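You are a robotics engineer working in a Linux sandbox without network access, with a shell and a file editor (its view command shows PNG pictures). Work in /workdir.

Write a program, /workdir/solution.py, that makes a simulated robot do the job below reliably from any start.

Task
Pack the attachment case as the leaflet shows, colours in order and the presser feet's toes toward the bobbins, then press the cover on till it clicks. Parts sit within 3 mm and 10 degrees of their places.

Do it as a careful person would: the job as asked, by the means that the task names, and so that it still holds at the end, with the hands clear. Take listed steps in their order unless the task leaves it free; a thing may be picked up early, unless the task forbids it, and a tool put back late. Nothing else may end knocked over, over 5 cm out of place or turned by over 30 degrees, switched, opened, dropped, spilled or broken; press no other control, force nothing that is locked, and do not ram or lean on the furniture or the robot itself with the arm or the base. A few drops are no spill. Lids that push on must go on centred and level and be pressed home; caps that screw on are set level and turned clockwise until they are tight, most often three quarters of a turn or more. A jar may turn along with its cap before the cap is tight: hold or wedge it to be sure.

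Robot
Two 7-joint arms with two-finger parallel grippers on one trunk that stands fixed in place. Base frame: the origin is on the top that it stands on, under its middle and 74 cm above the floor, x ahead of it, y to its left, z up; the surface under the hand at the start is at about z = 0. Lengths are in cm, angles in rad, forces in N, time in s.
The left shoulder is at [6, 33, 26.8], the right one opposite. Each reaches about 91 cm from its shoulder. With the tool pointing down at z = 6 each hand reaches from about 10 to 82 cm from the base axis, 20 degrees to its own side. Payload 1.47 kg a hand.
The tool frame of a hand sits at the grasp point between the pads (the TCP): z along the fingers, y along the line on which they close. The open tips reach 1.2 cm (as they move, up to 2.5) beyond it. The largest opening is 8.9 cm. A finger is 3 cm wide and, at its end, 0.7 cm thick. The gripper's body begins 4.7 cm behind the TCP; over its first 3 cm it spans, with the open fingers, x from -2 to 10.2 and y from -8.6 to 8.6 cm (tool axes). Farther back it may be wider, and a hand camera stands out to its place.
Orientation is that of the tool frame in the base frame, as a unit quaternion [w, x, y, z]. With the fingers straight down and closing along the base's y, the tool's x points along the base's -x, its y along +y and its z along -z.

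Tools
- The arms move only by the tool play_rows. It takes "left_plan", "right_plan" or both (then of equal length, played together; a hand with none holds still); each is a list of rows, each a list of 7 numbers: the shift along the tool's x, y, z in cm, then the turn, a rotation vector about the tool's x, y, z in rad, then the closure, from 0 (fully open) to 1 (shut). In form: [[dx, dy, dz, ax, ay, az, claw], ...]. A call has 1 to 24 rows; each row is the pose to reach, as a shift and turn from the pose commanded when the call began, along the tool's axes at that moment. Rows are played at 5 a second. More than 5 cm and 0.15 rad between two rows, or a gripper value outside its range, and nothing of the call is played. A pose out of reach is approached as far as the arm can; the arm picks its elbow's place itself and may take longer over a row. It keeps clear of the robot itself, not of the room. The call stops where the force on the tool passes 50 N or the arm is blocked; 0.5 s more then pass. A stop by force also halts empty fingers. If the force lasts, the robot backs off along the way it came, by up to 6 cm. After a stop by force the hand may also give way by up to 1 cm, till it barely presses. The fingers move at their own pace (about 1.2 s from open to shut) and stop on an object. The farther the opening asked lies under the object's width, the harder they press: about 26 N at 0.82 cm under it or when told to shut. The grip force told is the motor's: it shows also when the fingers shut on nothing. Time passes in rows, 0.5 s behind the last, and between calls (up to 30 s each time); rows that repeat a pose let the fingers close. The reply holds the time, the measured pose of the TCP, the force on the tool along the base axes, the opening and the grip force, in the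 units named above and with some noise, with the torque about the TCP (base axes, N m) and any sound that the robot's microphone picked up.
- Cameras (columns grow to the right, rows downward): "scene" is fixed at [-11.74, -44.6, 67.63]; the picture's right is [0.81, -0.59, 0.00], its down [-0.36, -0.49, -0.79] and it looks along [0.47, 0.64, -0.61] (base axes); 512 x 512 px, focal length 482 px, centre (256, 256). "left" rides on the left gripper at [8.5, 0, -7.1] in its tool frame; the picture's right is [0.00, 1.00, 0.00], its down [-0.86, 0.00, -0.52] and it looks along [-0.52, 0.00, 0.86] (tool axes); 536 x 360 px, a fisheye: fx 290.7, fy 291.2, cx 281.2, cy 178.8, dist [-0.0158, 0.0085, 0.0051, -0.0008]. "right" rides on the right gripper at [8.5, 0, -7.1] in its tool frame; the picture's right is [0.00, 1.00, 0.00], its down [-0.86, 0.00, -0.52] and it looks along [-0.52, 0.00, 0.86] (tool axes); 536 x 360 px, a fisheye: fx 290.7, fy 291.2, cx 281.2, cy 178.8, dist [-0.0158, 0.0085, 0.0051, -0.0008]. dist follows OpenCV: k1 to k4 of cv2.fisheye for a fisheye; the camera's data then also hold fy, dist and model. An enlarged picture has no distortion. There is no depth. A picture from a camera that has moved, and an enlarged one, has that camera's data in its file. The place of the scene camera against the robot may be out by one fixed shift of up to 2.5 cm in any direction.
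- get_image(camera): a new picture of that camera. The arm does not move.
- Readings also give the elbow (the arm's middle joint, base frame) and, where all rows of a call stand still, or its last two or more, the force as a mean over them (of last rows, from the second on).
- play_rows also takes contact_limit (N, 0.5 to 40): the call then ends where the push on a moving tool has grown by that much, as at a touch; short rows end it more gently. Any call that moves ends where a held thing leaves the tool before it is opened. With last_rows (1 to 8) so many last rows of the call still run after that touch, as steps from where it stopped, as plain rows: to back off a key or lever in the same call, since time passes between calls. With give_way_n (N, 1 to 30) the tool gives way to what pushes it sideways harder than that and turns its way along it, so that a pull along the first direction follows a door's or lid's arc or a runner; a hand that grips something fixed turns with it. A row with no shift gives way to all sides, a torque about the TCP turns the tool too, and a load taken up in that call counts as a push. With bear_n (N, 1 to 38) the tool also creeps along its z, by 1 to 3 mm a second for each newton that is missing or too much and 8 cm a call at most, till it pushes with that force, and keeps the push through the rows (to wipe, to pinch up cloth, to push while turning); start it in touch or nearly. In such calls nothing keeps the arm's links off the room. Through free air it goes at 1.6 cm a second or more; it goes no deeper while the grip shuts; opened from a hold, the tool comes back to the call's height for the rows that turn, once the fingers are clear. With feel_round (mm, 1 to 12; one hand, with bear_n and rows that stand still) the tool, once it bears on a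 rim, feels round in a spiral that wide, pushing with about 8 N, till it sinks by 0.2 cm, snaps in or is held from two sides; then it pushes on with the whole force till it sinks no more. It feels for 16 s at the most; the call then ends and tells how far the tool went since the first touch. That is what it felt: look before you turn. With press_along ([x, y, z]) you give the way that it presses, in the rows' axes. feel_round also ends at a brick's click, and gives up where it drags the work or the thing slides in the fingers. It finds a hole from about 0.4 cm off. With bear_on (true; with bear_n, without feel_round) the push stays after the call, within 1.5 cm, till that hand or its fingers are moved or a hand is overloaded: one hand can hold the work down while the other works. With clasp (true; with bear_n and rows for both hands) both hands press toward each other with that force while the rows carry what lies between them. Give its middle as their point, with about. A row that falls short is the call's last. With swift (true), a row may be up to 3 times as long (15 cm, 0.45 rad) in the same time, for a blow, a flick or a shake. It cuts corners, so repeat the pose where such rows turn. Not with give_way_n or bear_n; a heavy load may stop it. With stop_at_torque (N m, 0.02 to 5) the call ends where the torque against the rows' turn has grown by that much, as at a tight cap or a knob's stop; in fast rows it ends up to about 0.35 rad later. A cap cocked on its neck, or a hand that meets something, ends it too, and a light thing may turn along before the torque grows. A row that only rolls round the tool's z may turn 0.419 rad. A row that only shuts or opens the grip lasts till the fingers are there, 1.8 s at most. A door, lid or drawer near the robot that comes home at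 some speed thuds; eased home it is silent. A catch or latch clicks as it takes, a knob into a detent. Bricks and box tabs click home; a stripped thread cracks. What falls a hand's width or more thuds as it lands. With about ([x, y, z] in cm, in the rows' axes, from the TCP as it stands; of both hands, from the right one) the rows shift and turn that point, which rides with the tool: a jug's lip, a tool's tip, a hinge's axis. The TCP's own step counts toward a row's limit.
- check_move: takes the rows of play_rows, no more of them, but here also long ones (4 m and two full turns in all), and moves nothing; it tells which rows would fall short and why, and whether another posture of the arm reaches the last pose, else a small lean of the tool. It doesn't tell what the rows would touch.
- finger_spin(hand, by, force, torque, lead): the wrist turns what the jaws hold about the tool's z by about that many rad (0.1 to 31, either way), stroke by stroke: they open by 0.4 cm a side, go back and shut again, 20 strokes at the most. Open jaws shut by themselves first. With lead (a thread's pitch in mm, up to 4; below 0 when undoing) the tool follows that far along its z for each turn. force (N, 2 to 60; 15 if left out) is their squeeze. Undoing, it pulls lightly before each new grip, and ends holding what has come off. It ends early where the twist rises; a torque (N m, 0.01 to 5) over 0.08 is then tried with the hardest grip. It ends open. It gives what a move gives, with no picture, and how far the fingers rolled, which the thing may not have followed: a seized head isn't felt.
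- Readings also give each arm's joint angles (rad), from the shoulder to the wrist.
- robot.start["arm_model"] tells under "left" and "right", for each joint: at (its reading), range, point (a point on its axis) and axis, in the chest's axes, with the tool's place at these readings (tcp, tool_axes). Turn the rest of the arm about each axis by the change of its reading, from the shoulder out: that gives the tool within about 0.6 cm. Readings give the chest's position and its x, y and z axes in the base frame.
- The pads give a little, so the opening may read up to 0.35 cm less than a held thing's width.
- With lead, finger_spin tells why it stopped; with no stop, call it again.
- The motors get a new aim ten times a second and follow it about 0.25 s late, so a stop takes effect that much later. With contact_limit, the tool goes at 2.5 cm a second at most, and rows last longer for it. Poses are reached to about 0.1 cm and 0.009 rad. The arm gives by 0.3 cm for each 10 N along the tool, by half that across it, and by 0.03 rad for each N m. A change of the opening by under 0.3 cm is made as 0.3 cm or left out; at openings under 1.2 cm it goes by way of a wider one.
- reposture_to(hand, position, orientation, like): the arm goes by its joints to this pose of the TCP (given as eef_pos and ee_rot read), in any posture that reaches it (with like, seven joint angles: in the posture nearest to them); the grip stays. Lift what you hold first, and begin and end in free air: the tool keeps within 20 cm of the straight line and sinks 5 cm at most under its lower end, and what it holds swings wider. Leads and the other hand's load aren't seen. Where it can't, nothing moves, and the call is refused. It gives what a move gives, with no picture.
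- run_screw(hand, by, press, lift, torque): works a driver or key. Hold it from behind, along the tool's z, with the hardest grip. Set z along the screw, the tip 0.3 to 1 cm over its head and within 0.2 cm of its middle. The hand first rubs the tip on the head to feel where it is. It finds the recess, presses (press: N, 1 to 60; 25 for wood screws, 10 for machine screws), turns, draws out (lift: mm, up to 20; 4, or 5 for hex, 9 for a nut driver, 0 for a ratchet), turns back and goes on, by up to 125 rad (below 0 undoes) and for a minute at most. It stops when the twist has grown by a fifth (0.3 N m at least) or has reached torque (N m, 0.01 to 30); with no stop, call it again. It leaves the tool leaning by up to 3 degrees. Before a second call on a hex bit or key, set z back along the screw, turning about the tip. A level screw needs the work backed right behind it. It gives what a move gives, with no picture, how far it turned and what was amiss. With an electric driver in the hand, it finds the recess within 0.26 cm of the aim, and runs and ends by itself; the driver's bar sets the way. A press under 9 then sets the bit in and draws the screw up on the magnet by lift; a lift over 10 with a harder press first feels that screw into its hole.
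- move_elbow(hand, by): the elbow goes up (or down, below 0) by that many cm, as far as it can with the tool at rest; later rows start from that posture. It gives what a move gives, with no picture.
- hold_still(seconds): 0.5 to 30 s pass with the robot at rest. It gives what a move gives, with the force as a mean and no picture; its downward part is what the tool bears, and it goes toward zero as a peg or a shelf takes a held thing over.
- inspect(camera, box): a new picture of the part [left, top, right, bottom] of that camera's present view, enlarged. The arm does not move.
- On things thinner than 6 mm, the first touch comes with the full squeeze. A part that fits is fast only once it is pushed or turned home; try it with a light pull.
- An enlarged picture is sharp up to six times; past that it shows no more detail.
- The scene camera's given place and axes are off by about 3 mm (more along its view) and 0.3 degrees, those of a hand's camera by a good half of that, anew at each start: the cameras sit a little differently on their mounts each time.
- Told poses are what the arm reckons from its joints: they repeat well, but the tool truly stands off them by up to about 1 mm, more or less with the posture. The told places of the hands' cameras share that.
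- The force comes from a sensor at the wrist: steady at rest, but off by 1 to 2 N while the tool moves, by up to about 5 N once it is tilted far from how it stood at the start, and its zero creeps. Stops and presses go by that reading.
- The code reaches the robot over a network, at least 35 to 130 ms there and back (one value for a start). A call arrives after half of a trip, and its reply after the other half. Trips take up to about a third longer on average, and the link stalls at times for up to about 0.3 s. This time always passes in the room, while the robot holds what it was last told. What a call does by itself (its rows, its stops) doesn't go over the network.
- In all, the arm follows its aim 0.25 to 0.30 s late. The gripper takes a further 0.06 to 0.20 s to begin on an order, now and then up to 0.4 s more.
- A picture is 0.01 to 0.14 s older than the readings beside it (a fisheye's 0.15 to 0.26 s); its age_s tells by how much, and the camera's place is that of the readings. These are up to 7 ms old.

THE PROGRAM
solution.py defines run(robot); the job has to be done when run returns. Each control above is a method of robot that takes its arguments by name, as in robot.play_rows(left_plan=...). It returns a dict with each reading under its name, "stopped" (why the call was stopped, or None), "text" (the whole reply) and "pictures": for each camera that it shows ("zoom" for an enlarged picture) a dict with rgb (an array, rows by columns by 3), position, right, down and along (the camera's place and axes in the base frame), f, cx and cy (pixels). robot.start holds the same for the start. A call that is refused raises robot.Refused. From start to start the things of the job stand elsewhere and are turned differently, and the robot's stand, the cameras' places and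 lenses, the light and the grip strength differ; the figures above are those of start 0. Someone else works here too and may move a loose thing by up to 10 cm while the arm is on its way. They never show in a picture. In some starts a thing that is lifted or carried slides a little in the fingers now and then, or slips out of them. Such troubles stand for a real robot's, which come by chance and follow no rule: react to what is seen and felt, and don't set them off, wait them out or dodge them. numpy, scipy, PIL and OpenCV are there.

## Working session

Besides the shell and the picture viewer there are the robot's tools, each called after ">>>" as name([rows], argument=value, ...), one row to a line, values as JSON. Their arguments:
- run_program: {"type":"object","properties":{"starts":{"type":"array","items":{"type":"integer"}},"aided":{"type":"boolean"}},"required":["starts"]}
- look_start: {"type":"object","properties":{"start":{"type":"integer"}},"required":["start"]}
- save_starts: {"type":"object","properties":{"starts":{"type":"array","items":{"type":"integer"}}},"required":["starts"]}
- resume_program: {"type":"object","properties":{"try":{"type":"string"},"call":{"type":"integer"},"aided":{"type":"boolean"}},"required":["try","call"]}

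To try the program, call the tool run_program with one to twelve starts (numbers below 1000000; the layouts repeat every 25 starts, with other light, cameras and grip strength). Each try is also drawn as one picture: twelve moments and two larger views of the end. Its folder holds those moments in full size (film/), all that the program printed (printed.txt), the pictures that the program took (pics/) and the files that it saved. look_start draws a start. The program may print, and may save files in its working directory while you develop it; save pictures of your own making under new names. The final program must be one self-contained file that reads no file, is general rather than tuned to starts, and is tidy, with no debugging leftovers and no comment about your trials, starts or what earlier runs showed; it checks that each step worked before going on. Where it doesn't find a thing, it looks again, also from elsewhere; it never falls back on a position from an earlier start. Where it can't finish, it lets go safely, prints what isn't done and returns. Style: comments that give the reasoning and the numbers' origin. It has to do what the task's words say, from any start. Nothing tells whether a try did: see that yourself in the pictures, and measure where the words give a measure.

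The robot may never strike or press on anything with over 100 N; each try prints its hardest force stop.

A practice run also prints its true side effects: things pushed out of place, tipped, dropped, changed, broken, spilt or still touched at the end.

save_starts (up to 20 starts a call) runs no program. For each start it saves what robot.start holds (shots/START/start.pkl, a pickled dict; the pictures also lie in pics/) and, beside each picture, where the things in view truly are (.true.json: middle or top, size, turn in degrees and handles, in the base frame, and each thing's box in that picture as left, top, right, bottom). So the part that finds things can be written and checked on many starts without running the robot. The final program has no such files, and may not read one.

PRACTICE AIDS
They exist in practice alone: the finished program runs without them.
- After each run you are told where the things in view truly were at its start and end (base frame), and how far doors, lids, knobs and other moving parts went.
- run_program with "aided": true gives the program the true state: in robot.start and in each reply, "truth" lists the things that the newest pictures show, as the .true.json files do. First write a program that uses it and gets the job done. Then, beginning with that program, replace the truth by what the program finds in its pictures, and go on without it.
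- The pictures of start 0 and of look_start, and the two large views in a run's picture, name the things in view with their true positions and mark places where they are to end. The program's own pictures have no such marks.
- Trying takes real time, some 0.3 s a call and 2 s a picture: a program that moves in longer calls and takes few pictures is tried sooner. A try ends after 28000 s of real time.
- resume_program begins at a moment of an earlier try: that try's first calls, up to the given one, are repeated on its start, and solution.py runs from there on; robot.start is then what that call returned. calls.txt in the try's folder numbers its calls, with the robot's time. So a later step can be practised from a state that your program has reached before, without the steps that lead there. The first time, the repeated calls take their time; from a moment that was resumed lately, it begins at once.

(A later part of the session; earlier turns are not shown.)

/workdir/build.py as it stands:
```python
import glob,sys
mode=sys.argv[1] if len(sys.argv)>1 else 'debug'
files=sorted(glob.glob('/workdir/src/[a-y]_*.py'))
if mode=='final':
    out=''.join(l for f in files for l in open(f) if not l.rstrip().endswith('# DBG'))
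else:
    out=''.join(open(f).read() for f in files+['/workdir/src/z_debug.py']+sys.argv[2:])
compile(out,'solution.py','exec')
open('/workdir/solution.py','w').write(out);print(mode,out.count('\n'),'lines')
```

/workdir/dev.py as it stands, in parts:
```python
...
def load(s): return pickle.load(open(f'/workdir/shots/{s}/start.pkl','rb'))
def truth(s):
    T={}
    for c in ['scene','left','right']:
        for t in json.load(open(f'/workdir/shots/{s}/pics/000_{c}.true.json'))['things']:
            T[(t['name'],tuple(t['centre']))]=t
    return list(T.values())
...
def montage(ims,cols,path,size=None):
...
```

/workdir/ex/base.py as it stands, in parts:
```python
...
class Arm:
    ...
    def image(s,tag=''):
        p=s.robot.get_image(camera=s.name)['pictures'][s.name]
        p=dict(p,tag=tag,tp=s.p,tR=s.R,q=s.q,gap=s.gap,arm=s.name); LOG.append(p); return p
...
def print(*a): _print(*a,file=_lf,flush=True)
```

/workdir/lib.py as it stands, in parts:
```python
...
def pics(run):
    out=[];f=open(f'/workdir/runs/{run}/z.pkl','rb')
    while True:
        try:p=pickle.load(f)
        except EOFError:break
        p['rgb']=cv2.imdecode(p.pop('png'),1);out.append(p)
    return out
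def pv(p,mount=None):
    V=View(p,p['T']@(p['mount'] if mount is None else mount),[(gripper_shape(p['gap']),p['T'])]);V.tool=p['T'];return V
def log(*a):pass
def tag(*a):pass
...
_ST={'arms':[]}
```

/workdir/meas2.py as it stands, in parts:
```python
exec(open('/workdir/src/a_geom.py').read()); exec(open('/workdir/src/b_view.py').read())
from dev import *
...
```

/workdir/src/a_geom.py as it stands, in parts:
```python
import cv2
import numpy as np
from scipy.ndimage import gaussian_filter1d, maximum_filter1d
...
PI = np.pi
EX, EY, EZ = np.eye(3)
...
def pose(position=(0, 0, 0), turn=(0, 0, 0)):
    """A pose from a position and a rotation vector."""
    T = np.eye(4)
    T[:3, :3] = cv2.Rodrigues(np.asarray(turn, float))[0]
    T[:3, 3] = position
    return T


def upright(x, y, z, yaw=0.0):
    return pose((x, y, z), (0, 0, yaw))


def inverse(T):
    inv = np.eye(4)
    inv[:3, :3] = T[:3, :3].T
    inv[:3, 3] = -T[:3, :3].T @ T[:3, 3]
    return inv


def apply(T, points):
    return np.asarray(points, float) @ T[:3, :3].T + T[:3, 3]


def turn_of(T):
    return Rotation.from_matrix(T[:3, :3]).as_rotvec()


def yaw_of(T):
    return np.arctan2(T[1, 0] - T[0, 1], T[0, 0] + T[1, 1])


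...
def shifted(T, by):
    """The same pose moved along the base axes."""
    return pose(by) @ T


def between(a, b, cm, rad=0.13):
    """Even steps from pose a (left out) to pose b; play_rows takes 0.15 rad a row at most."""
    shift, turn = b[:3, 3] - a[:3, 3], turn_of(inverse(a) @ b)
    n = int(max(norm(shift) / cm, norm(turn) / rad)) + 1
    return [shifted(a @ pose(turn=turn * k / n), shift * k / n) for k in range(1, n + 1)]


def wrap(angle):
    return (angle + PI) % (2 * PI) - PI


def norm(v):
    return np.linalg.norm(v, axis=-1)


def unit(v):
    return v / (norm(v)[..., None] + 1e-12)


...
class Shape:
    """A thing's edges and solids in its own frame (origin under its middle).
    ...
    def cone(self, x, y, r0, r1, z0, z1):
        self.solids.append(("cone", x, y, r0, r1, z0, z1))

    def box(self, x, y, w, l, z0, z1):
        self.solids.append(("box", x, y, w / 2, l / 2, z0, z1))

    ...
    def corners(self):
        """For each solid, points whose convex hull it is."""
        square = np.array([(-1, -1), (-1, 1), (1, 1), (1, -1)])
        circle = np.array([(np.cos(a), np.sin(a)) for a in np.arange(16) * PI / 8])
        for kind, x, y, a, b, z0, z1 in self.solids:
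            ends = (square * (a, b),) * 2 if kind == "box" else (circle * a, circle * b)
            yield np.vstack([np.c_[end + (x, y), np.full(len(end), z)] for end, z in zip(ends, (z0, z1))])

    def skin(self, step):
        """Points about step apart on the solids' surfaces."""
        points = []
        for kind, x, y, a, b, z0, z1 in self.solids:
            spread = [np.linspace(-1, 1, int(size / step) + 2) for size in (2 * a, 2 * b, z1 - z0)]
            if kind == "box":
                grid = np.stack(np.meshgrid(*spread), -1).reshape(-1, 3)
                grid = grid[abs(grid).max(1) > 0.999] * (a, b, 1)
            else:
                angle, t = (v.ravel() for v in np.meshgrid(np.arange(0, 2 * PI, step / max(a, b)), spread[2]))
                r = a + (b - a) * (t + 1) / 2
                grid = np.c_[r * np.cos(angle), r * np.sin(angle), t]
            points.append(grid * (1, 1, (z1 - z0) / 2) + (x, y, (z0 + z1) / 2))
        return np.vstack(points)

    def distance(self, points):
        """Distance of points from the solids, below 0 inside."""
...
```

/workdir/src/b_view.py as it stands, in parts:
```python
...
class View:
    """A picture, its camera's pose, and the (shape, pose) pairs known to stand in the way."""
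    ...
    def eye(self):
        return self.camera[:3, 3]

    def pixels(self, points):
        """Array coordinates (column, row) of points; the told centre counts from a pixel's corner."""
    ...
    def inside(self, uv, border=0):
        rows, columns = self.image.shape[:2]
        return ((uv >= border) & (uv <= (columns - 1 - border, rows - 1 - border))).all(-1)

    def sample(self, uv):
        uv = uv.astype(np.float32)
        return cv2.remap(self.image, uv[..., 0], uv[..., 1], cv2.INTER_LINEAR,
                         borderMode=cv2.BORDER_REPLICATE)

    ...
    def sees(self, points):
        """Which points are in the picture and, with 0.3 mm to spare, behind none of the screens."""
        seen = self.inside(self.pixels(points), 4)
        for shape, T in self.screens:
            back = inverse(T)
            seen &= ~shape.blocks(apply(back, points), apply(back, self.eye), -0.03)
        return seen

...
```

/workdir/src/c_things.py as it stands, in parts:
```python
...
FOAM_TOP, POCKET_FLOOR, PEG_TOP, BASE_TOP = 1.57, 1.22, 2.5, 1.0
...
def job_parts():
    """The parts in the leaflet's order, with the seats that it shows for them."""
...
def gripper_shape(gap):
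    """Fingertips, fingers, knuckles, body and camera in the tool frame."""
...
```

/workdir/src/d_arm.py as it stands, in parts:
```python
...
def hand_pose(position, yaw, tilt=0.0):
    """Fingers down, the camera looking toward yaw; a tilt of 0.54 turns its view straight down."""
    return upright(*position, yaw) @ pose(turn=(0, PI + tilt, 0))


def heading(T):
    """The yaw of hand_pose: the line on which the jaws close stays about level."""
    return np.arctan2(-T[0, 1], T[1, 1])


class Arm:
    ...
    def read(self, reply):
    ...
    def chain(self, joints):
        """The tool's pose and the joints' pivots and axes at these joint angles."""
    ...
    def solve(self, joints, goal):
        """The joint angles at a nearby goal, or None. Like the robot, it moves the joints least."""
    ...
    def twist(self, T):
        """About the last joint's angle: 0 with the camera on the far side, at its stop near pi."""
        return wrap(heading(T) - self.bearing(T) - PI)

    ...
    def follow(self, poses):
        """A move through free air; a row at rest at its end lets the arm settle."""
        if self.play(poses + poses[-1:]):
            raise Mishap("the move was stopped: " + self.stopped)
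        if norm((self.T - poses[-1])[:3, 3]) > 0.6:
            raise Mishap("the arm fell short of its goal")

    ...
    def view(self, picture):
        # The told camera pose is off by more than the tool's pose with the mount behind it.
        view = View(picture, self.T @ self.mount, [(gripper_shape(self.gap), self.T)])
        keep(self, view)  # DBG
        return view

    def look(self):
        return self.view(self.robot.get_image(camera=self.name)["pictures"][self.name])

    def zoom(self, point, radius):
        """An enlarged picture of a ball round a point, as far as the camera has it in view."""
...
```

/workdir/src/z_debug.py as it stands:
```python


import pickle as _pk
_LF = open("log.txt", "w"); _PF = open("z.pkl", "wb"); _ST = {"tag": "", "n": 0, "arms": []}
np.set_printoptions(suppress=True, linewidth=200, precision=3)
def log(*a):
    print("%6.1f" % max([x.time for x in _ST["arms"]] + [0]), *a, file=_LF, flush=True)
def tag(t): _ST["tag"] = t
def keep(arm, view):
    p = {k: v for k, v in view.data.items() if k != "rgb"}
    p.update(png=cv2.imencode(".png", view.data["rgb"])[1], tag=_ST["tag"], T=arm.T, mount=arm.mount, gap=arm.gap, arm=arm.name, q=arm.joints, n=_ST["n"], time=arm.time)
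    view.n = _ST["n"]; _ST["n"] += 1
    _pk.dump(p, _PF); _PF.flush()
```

```bash
cd /workdir && cat > src/e_room.py <<'E'


# ----------------------------------------------------------------------------
# The room, and ways through it
# ----------------------------------------------------------------------------

LINK = 8.5  # kept free round the arm's middle line: 7 cm of housing and 1.5 to spare
ROW = 2.5  # cm a row in transit, which is 12 cm a second
CELL, CORNER, CELLS = 0.5, np.array([-20, -110]), (240, 440)  # the grid of all maps; x runs down the rows


def cell_of(points):
    index = np.rint((points[..., :2] - CORNER) / CELL).astype(int)
    return np.clip(index[..., 0], 0, CELLS[0] - 1), np.clip(index[..., 1], 0, CELLS[1] - 1)


def cell_points(z):
    rows, columns = np.indices(CELLS)
    return np.dstack([rows * CELL + CORNER[0], columns * CELL + CORNER[1], np.full(CELLS, z)])


def disc(radius):
    n = round(radius / CELL)
    return (np.hypot(*np.mgrid[-n:n + 1, -n:n + 1]) < n + 0.5).astype(np.uint8)


def stand_shape():
    """The robot's own fixed parts: the mast with its plate, and the arms' columns."""
    shape = Shape(1)
    shape.cone(0, 0, 4.9, 4.9, 0, 7)
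    shape.box(-3, 0, 18.6, 5, 0, 9.3)
    shape.box(-5, 0, 14.6, 5, 9.3, 60)
    for y in (-33, 33):
        shape.cone(6, y, 6.4, 6.4, 0, 18)
        shape.cone(6, y, 9.5, 9.5, 18, 34)
    return shape


@lru_cache(maxsize=None)
def hand_points(gap, step):
    """Points on the hand, at most step apart on its fingers."""
    bulk = Shape(1)
    bulk.box(7, 0, 7, 8, -10.5, -5.7)
    bulk.cone(0, 0, 7, 7, -18, -13)
    fingers = gripper_shape(gap).skin(step)
    coarse = gripper_shape(gap).skin(1.4)
    return np.vstack([fingers[fingers[:, 2] > -2], coarse[coarse[:, 2] <= -2], bulk.skin(1.4)])


class Room:
    def __init__(self, arms, things):
        self.arms, self.things = arms, things
        self.fixtures = [(stand_shape(), np.eye(4))]
        # Walls may stand just beyond what the arms now take up, until table is seen farther out.
        taken = np.vstack([self.balls(arm) for arm in arms])
        self.low, self.high = taken[:, :2].min(0) - LINK, taken[:, :2].max(0) + LINK
        self.low[0] = -np.inf

    @staticmethod
    def balls(arm, joints=None):
        joints = arm.joints if joints is None else joints
        return np.vstack([arm.links(joints), apply(arm.chain(joints)[0], [(3, 0, -8), (0, 0, -3)])])

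    def bodies(self, but):
        return self.fixtures + [(t.body, t.T) for t in self.things if t.T is not None and t not in but]

    def heights(self, but, margin):
        """A map of the highest thing within margin of each cell."""
        heights = np.zeros(CELLS, np.float32)
        solids = [apply(T, corners) for shape, T in self.bodies(but) for corners in shape.corners()]
        for solid in sorted(solids, key=lambda points: points[:, 2].max()):
            hull = cv2.convexHull(np.stack(cell_of(solid)[::-1], 1).astype(np.int32))
            cv2.fillConvexPoly(heights, hull, float(solid[:, 2].max()))
        return cv2.dilate(heights, disc(margin))

    def clearance(self, points, but):
        """Least distance of the points from the bodies and the walls, up to 2 cm."""
        least = min(2.0, (points[:, :2] - self.low).min(), (self.high - points[:, :2]).min())
        for shape, T in self.bodies(but):
            local, (low, high) = apply(inverse(T), points), shape.bounds
            near = local[((local > low - 2) & (local < high + 2)).all(1)]
            least = shape.distance(near).min(initial=least)
        return least

    def rollout(self, arm, joints, poses):
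        """The joint angles after the poses; None if the arm can't follow or would come near something."""
        other = self.balls(next(a for a in self.arms if a is not arm))
        before = self.balls(arm, joints)
        balls = []
        for T in poses:
            joints = arm.solve(joints, T)
            if joints is None:
                return None
            balls.append(self.balls(arm, joints))

        def room_left(b):
            links = b[..., :-2, :]
            gaps = [(links[..., :2] - self.low).min(), (self.high - links[..., :2]).min(),
                    norm(b[..., None, :] - other).min() - 7]
            return np.array(gaps + [shape.distance(apply(inverse(T), links)).min() for shape, T in self.fixtures[1:]])

        # Where the arm is closer than that to begin with, it only must not close in further.
        return joints if (room_left(np.array(balls)) >= np.minimum(room_left(before) - 0.1, LINK)).all() else None

    def route(self, arm, start, joints, goal, points, floor, but=()):
        """(cost, poses, joint angles at the end) of a way from start to goal, or None.

        The hand's and its load's points stay above floor, and 1 cm above what they
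        pass over; of the bowed ways and timings of the wrist's turn the lowest wins.
        """
        heights = np.maximum(self.heights(but, 1.5) + 1.0, floor)
        ways = []
        for bow in (0, 7, -7, 15, -15, 26, -26):
            for turning in ((0, 1), (0, 0.35), (0.65, 1), (0.35, 0.65)):
                poses = level_way(arm, start, joints, goal, bow, turning)
                placed = points @ poses[:, :3, :3].transpose(0, 2, 1) + poses[:, None, :3, 3]
                if (placed[..., :2] < self.low + 1).any() or (placed[..., :2] > self.high - 1).any():
                    continue
                lift = np.maximum((heights[cell_of(placed)] - placed[..., 2]).max(1), 0)
                # The arm lags by a row or two and cuts corners, so it rises that much sooner.
                lift = maximum_filter1d(lift, 5, mode="nearest")
                poses[:, 2, 3] += lift
                ways.append((len(poses) + 0.15 * lift.sum() + lift.max(), poses))
            if ways and min(cost - len(poses) for cost, poses in ways) < 6:
                break
        for cost, poses in sorted(ways, key=lambda way: way[0])[:10]:
            knots = [start, *poses, goal]
            poses = [T for a, b in zip(knots, knots[1:]) if abs(a - b).max() > 1e-3 for T in between(a, b, 1.4 * ROW, 0.14)]
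            end = self.rollout(arm, joints, poses or [goal])
            if end is not None:
                return cost, poses or [goal], end
        return None


def level_way(arm, start, joints, goal, bow, turning):
    """Poses a row apart on a line bowed sideways by bow; the wrist turns in the given part of it."""
    t = np.linspace(0, 1, 41)
    a, b = start[:3, 3], goal[:3, 3]
    # A hand that only turns on the spot bows toward or away from the robot.
    aside = unit(np.cross(EZ, b - a + 0.5 * EY))
    points = a + np.outer(t, b - a) + bow * np.outer(np.sin(PI * t), aside)
    # The last joint tells which way round the wrist stands; it can't pass through pi.
    first = arm.side * joints[6] + wrap(arm.twist(start) - arm.side * joints[6])
    turned = np.interp(t, turning, (0, 1))
    bearing = np.unwrap(np.arctan2(*(points - arm.shoulder)[:, 1::-1].T))
    yaw = bearing + PI + first + turned * (arm.twist(goal) - first)
    leans = [turn_of(inverse(hand_pose(a, heading(T))) @ T) for T in (start, goal)]
    lean = leans[0] + np.outer(turned, leans[1] - leans[0])
    turn = np.hypot(np.diff(yaw), norm(np.diff(lean, axis=0)))
    rows = np.r_[0, np.cumsum(np.maximum(norm(np.diff(points, axis=0)) / ROW, turn / 0.13) + 1e-6)]
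    at = np.linspace(0, rows[-1], int(rows[-1]) + 2)
    samples = np.array([np.interp(at, rows, column) for column in np.c_[points, yaw, lean].T]).T
    return np.array([hand_pose(s[:3], s[3]) @ pose(turn=s[4:]) for s in samples])
E
python - <<'E'
s=open('/workdir/src/a_geom.py').read()
s=s.replace("import cv2\n","from functools import cached_property, lru_cache\n\nimport cv2\n",1)
s=s.replace('''    def skin(self, step):''','''    @cached_property
    def bounds(self):
        points = np.vstack(list(self.corners()))
        return points.min(0), points.max(0)

    def skin(self, step):''')
open('/workdir/src/a_geom.py','w').write(s)
E
cat > tmp.py <<'E'
from lib import *
ims=[]
for s in range(25):
    S=load(s);row=[]
    for c in('scene','left','right'):
        p=S['pictures'][c];im=cv2.GaussianBlur(p['rgb'].astype(np.float32),(0,0),2)+3
        L=np.log(im);a=L[...,1]-(L[...,0]+L[...,2])/2;b=L[...,2]-L[...,0]
        T=pose(p['position']);T[:3,:3]=np.array([p['right'],p['down'],p['along']]).T
        V=View(p,T);cs=[t for t in truth(s) if t['name']=='case leaflet'][0]['centre']
        P=np.array([(x,y,0) for x in range(15,60,2) for y in np.arange(cs[1]-55,cs[1]-25,2)]);uv=V.pixels(P);uv=uv[V.inside(uv)].astype(int)
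        if len(uv)<20:row.append('   -   ');continue
        aa=a[uv[:,1],uv[:,0]];bb=b[uv[:,1],uv[:,0]];k=aa>np.percentile(aa,60)
        row.append('%.3f %.3f L%3d'%(np.median(aa[k]),np.median(bb[k]),np.median(im[uv[k,1],uv[k,0],1])))
    print(s,' | '.join(row))
E
python tmp.py
```

```text
0 0.115 0.022 L101 | 0.116 0.041 L103 | 0.104 -0.001 L111
1 0.111 -0.027 L124 | 0.107 -0.055 L 98 | 0.103 -0.094 L100
2 0.083 0.035 L127 | 0.085 0.027 L135 | 0.080 -0.005 L112
3 0.100 0.015 L122 | 0.098 -0.022 L128 | 0.098 0.011 L111
4 0.106 -0.049 L136 | 0.116 -0.005 L138 | 0.104 -0.025 L131
5 0.087 -0.062 L104 | 0.088 -0.039 L 97 | 0.086 -0.076 L106
6 0.074 -0.030 L129 | 0.074 -0.059 L161 | 0.079 -0.032 L117
7 0.079 -0.026 L130 | 0.066 0.072 L153 | 0.070 0.021 L123
8 0.059 -0.049 L 79 | 0.096 0.121 L 96 | 0.098 0.095 L 90
9 0.094 -0.088 L 91 | 0.097 -0.025 L105 | 0.116 -0.060 L100
10 0.085 -0.006 L107 | 0.084 -0.077 L115 | 0.101 -0.008 L102
11 0.112 -0.033 L106 | 0.111 -0.044 L127 | 0.103 -0.041 L117
12 0.088 0.013 L 91 | 0.077 0.057 L 94 | 0.068 0.012 L 93
13 0.101 0.008 L 93 | 0.086 -0.045 L100 | 0.110 -0.010 L 90
14 0.100 0.005 L117 | 0.098 -0.022 L114 | 0.094 -0.049 L108
15 0.097 -0.069 L114 | 0.088 -0.098 L105 | 0.093 -0.081 L109
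16 0.094 -0.074 L109 | 0.100 -0.020 L121 | 0.103 -0.043 L 97
17 0.118 -0.136 L134 | 0.118 -0.159 L134 | 0.117 -0.126 L111
18 0.113 -0.134 L136 | 0.120 -0.161 L130 | 0.117 -0.185 L131
19 0.087 -0.033 L 98 | 0.113 -0.040 L 90 | 0.103 0.011 L103
20 0.096 0.086 L120 | 0.112 0.096 L107 | 0.087 0.057 L100
21 0.104 -0.000 L 99 | 0.121 0.026 L108 | 0.113 0.029 L 92
22 0.099 -0.065 L101 | 0.106 0.014 L124 | 0.106 -0.031 L 92
23 0.082 -0.007 L 99 | 0.085 -0.021 L109 | 0.080 -0.001 L100
24 0.117 -0.044 L101 | 0.125 -0.068 L 95 | 0.121 -0.001 L102
```

```bash
cd /workdir && cat > src/f_find.py <<'E'


# ----------------------------------------------------------------------------
# Finding things on the table
# ----------------------------------------------------------------------------

def tints(rgb):
    """Greenness, blueness and brightness as logarithms, so that shade changes only the last."""
    r, g, b = np.moveaxis(np.log(np.asarray(rgb, np.float32) + 3), -1, 0)
    return np.stack([g - (r + b) / 2, b - r, (r + g + b) / 3], -1)


def blurred(image, cm):
    return cv2.GaussianBlur(image.astype(np.float32), (0, 0), cm / CELL)


def opened(mask, radius):
    return cv2.morphologyEx(mask.astype(np.uint8), cv2.MORPH_OPEN, disc(radius)) > 0


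class Chart:
    """A picture laid out on the grid, as if all it shows were at height z."""

    def __init__(self, view, z=0.0):
        self.view, self.points = view, cell_points(z)
        uv, ray = view.pixels(self.points), self.points - view.eye
        # Beyond 63 degrees from the vertical, things hide each other and smear out.
        self.seen = view.inside(uv, 3) & (norm(ray[..., :2]) < -2 * ray[..., 2])
        self.seen[self.seen] = view.sees(self.points[self.seen])
        smooth = cv2.GaussianBlur(view.image, (0, 0), 1.2)
        self.tint = tints(cv2.remap(smooth, *np.moveaxis(uv.astype(np.float32), -1, 0), cv2.INTER_LINEAR))
        # The table is the commonest green: 0.06 to 0.13 of greenness, by light and camera.
        soft = blurred(self.tint, 0.6)
        greenish = soft[self.seen & (abs(soft[..., 0] - 0.11) < 0.07)]
        self.green = np.median(greenish, 0) if len(greenish) > 50 else np.array([0.1, 0, 4.5])
        self.table = self.seen & (norm((soft - self.green) / (0.04, 0.09, 0.7)) < 1)

    def specks(self):
        """Where something of a part's size lies on the table."""
        bare = opened(self.table, 1.0)
        for _ in range(2):
            weight = blurred(bare, 2.0)
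            around = blurred(self.tint * bare[..., None], 2.0) / (weight[..., None] + 1e-6)
            # These spreads are some three times the grain's and the soft shadows'.
            odd = norm((self.tint - around) / (0.05, 0.08, 0.17))
            bare &= odd < 1
        foreign = (odd > 1) | (weight < 0.02) | ~self.seen
        # What holds a disc of 5 cm is too large for a part.
        large = cv2.dilate(opened(cv2.morphologyEx(foreign.astype(np.uint8), cv2.MORPH_CLOSE, disc(0.5)), 2.5).astype(np.uint8), disc(0.5)) > 0
        strength = blurred(np.clip(odd - 0.6, 0, 1.5) * ~large, 0.7)
        peaks = (strength == cv2.dilate(strength, disc(2.5))) & (strength > 0.3) & (weight > 0.25)
        return self.points[peaks][np.argsort(-strength[peaks])], np.sort(strength[peaks])[::-1]
E
cat > t_blob.py <<'E'
from lib import *
import time,sys
def show(C,T=None):
    im=np.clip(C.view.sample(C.view.pixels(C.points))*1.4,0,255)*(.25+.75*C.seen[...,None]);im[C.table]*=(.6,1,.6);im=cv2.resize(im.astype(np.uint8)[20:200,40:420],None,fx=1.5,fy=1.5)
    t0=time.time();P,S=C.specks()
    for p,s in zip(P,S):
        i,j=cell_of(p);ok=T is not None and min(norm(T-p[:2]))<2.2
        cv2.circle(im,(int((j-40)*1.5),int((i-20)*1.5)),7,(0,255,255) if ok else (255,0,0),1)
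    return im[::-1,::-1]
if __name__=='__main__':
  ims=[]
  for s in(0,3):
    T=np.array([t['centre'][:2] for t in truth(s) if max(t['size'])<6])
    for p in pics(f'012_start{s}'):
        t0=time.time();C=Chart(pv(p));t1=time.time();ims.append(show(C,T));print(t1-t0,time.time()-t1,C.green)
  montage(ims,3,'v/a.png')
E
python t_blob.py
```

```text
0.048776865005493164 0.02186894416809082 [ 0.097 -0.001  4.634]
0.04279446601867676 0.017462730407714844 [0.098 0.    4.708]
0.03946399688720703 0.016884803771972656 [ 0.1   -0.001  4.549]
0.038132667541503906 0.016396522521972656 [0.107 0.042 4.523]
0.04545783996582031 0.01774430274963379 [0.112 0.042 4.41 ]
0.039307355880737305 0.01675105094909668 [0.109 0.042 4.486]
0.03955245018005371 0.01624464988708496 [0.092 0.01  4.613]
0.04029273986816406 0.016726255416870117 [0.092 0.011 4.593]
0.03816819190979004 0.01774144172668457 [0.09  0.011 4.667]
0.04266023635864258 0.016610145568847656 [ 0.094 -0.026  4.529]
0.04455065727233887 0.01676797866821289 [ 0.089 -0.025  4.691]
0.038477182388305664 0.016674041748046875 [ 0.093 -0.027  4.61 ]
```

View /workdir/v/a.png

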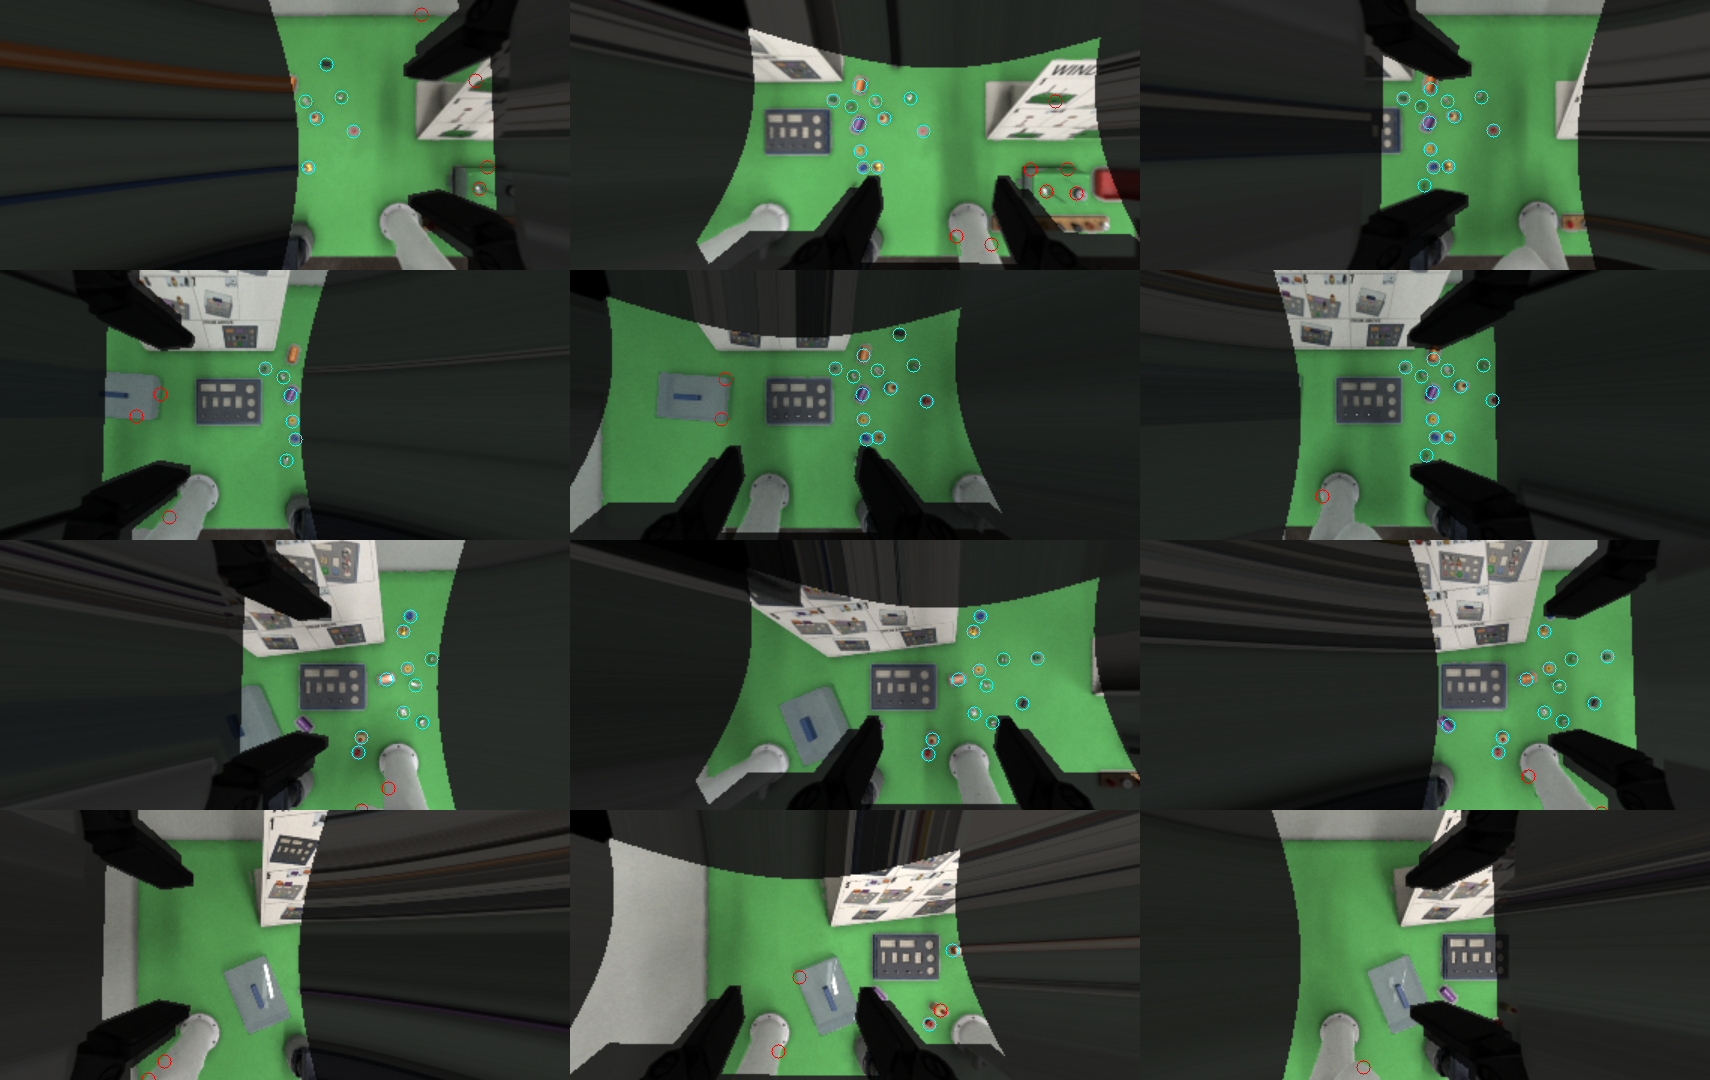

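```bash
cd /workdir && python - <<'E'
s=open('src/f_find.py').read()
s=s.replace("disc(0.5)), 2.5)","disc(0.5)), 3.0)").replace("disc of 5 cm","disc of 6 cm")
s+='''
    def main_table(self):
        """The points of the largest stretch of bare table."""
        count, labels = cv2.connectedComponents(opened(self.table, 2.0).astype(np.uint8))
        sizes = np.bincount(labels[labels > 0], minlength=2)
        return self.points[labels == sizes[1:].argmax() + 1]


def match(evidence, weights, size, yaws):
    """Best (score, pose) for each yaw of a pattern of weights(x, y) on a map; a full match scores 1."""
    n = round(size / CELL)
    x, y = np.mgrid[-n:n + 1, -n:n + 1] * CELL
    found = []
    for yaw in yaws:
        c, s = np.cos(yaw), np.sin(yaw)
        pattern = weights(c * x + s * y, c * y - s * x).astype(np.float32)
        score = cv2.filter2D(evidence.astype(np.float32), -1, pattern / abs(pattern).sum(), borderType=cv2.BORDER_CONSTANT)
        i, j = np.unravel_index(score.argmax(), CELLS)
        found.append((score[i, j], upright(*CORNER + np.array([i, j]) * CELL, 0, yaw)))
    return sorted(found, key=lambda pair: -pair[0])


def within(x, y, width, length):
    return (abs(x) < width / 2) & (abs(y) < length / 2)


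def spot_case(view, parts):
    """Score and rough pose of the case: dark foam on lighter table, broken by its seats."""
    def weights(x, y):
        local = np.dstack([x, y, np.full_like(x, 1.8)])
        seats = np.any([p.shape.distance(apply(inverse(p.seat), local)) < 0 for p in parts if p.seat[2, 3] < FOAM_TOP], 0)
        return 2.0 * within(x, y, 21, 14.6) - within(x, y, 24, 17.6) - 2.0 * seats

    chart = Chart(view, FOAM_TOP)
    dark = np.clip((chart.green[2] - 0.35 - chart.tint[..., 2]) / 0.2, -1, 1) * chart.seen
    return match(dark, weights, 15, np.arange(72) * PI / 36)[0]


def spot_cover(view):
    """Score and rough pose of the cover: a deep blue bar, with pale blue all round it."""
    chart = Chart(view, 6.5)
    blue = (chart.tint - chart.green)[..., 1]
    evidence = (np.clip((blue - 0.38) / 0.15, -1, 1) - (blue < 0.07) + 1) * chart.seen
    return match(evidence, lambda x, y: 4.0 * within(x, y, 7, 2) - 0.5 * within(x, y, 11, 7) * 1, 7, np.arange(24) * PI / 24)[0]
'''
open('src/f_find.py','w').write(s)
E
cat > ex/s2.py <<'E'


def run(robot):
    arms=[Arm(robot,n) for n in('left','right')];_ST['arms']=arms
    parts=job_parts();room=Room(arms,[]);log(room.low,room.high)
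    def widen(V):
        P=Chart(V).main_table()[:,:2];P=P[P[:,0]>15]
        if len(P):room.low,room.high=np.minimum(room.low,P.min(0)),np.maximum(room.high,P.max(0))
        log('bounds',room.low,room.high)
    tag('start')
    for A in arms: widen(A.view(robot.start['pictures'][A.name]))
    for A in arms:
        A.follow(between(A.T,shifted(A.T,(36-A.T[2,3])*EZ),4.5))
        A.read(robot.move_elbow(hand=A.name,by=15))
    todo=[]
    for x,y in((34,23),(42,6)):
        for A in arms[::-1]:
            sg=np.sign(A.side*A.joints[6])
            todo+=[(A,hand_pose((x,y*A.side,36),PI+sg*tw,.3)) for tw in(PI/2,0,-PI/2)]
    zoomed=[];n=0
    while todo and n<6:
        for A,G in todo:
            r=room.route(A,A.T,A.joints,G,hand_points(8.9,1.0),30)
            if r:break
        else:break
        todo=[t for t in todo if t[1] is not G];n+=1
        log(A.name,G[:3,3],heading(G),r[0]);A.follow(r[1]);log('pred',r[2]-A.joints)
        tag('survey');V=A.look();widen(V)
        P,S=Chart(V,.8).specks();tag('speck')
        for p in P:
            if p[1]>-70 and sum(norm(p-z)<2.5 for z in zoomed)<2:
                zoomed.append(p);tag(('speck',p));A.zoom(p,4.5)
        s,T=spot_case(V,parts);log('case',s,T[:2,3],yaw_of(T))
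        if s>.4:tag(('case',T));A.zoom(T[:3,3],14)
        s,T=spot_cover(V);log('cover',s,T[:2,3],yaw_of(T))
        if s>.3:tag(('cover',T));A.zoom(T[:3,3]+5*EZ,14)
E
cat > tmp.py <<'E'
from lib import *
import time
parts=job_parts()
for s in(0,3):
    print([(t['name'],t['centre'],t['yaw']) for t in truth(s) if max(t['size'])>6])
    for p in pics(f'012_start{s}'):
        V=pv(p);t0=time.time();a,T=spot_case(V,parts);t1=time.time();b,U=spot_cover(V);P=Chart(V).main_table()
        print('%.2f'%a,T[:2,3],round(np.degrees(yaw_of(T))),'%.2f'%b,U[:2,3],round(np.degrees(yaw_of(U))),P.min(0)[:2],P.max(0)[:2],'%.2f %.2f'%(t1-t0,time.time()-t1))
E
python tmp.py
```

```text
[('clear cover', [37.6, 55.6, 3.5], -94.0), ('attachment case', [36.0, 23.5, 1.3], -90.0), ('case leaflet', [62.3, 29.6, 13.3], -90.0)]
0.51 [-12.  -23.5] 95 0.23 [ 52.  -35.5] 90 [ -5.5 -65.5] [74.5  7. ] 0.43 0.17
0.70 [36.  22.5] -90 0.74 [39.5  9. ] 0 [ -5.5 -87.5] [61.5 54.5] 0.43 0.18
0.45 [-12.  -2.] 95 0.76 [33.  8.] 0 [ -5.  -52.5] [74.5 19. ] 0.43 0.17
0.73 [36.  23.5] -90 0.80 [37.5 54.5] 90 [-6. -7.] [74.5 65. ] 0.43 0.17
0.71 [36.  23.5] -90 0.89 [37.5 55. ] 90 [ -6. -36.] [69.5 89. ] 0.43 0.18
0.75 [36.  23.5] -90 0.46 [39. 33.] 0 [ -5.5 -19. ] [59.5 50.5] 0.43 0.17
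[('clear cover', [20.0, 14.5, 3.5], 23.0), ('case leaflet', [52.8, -6.6, 13.3], -83.0), ('attachment case', [31.0, -11.5, 1.3], -90.0)]
0.72 [ 31.  -11.5] -90 0.52 [ 34.5 -22.5] 0 [-10.5 -51. ] [69.5 -1.5] 0.43 0.17
0.74 [ 31.  -11.5] -90 1.08 [20. 14.] 30 [ -8.  -86.5] [66. -3.] 0.44 0.18
0.75 [ 31.  -11.5] -90 0.55 [ 34.5 -21. ] 0 [-10.5 -65.5] [60.   1.5] 0.44 0.17
0.39 [-17.  20.] 90 0.66 [20.  14.5] 23 [-10.5  -1.5] [69.5 53.5] 0.45 0.18
0.66 [ 31. -11.] -90 0.61 [20.5 14.5] 23 [-8.5 -1. ] [60. 54.] 0.44 0.18
0.47 [-13.    1.5] -90 0.60 [34.5  2.5] 0 [-10.5  -1. ] [69.5 51.5] 0.44 0.18
```

```bash
cd /workdir && sed -i 's/np.minimum(room.low,P.min(0)),np.maximum(room.high,P.max(0))/np.minimum(room.low,P.min(0)+3),np.maximum(room.high,P.max(0)-3)/' ex/s2.py && python build.py debug ex/s2.py
```

```text
debug 1009 lines
```

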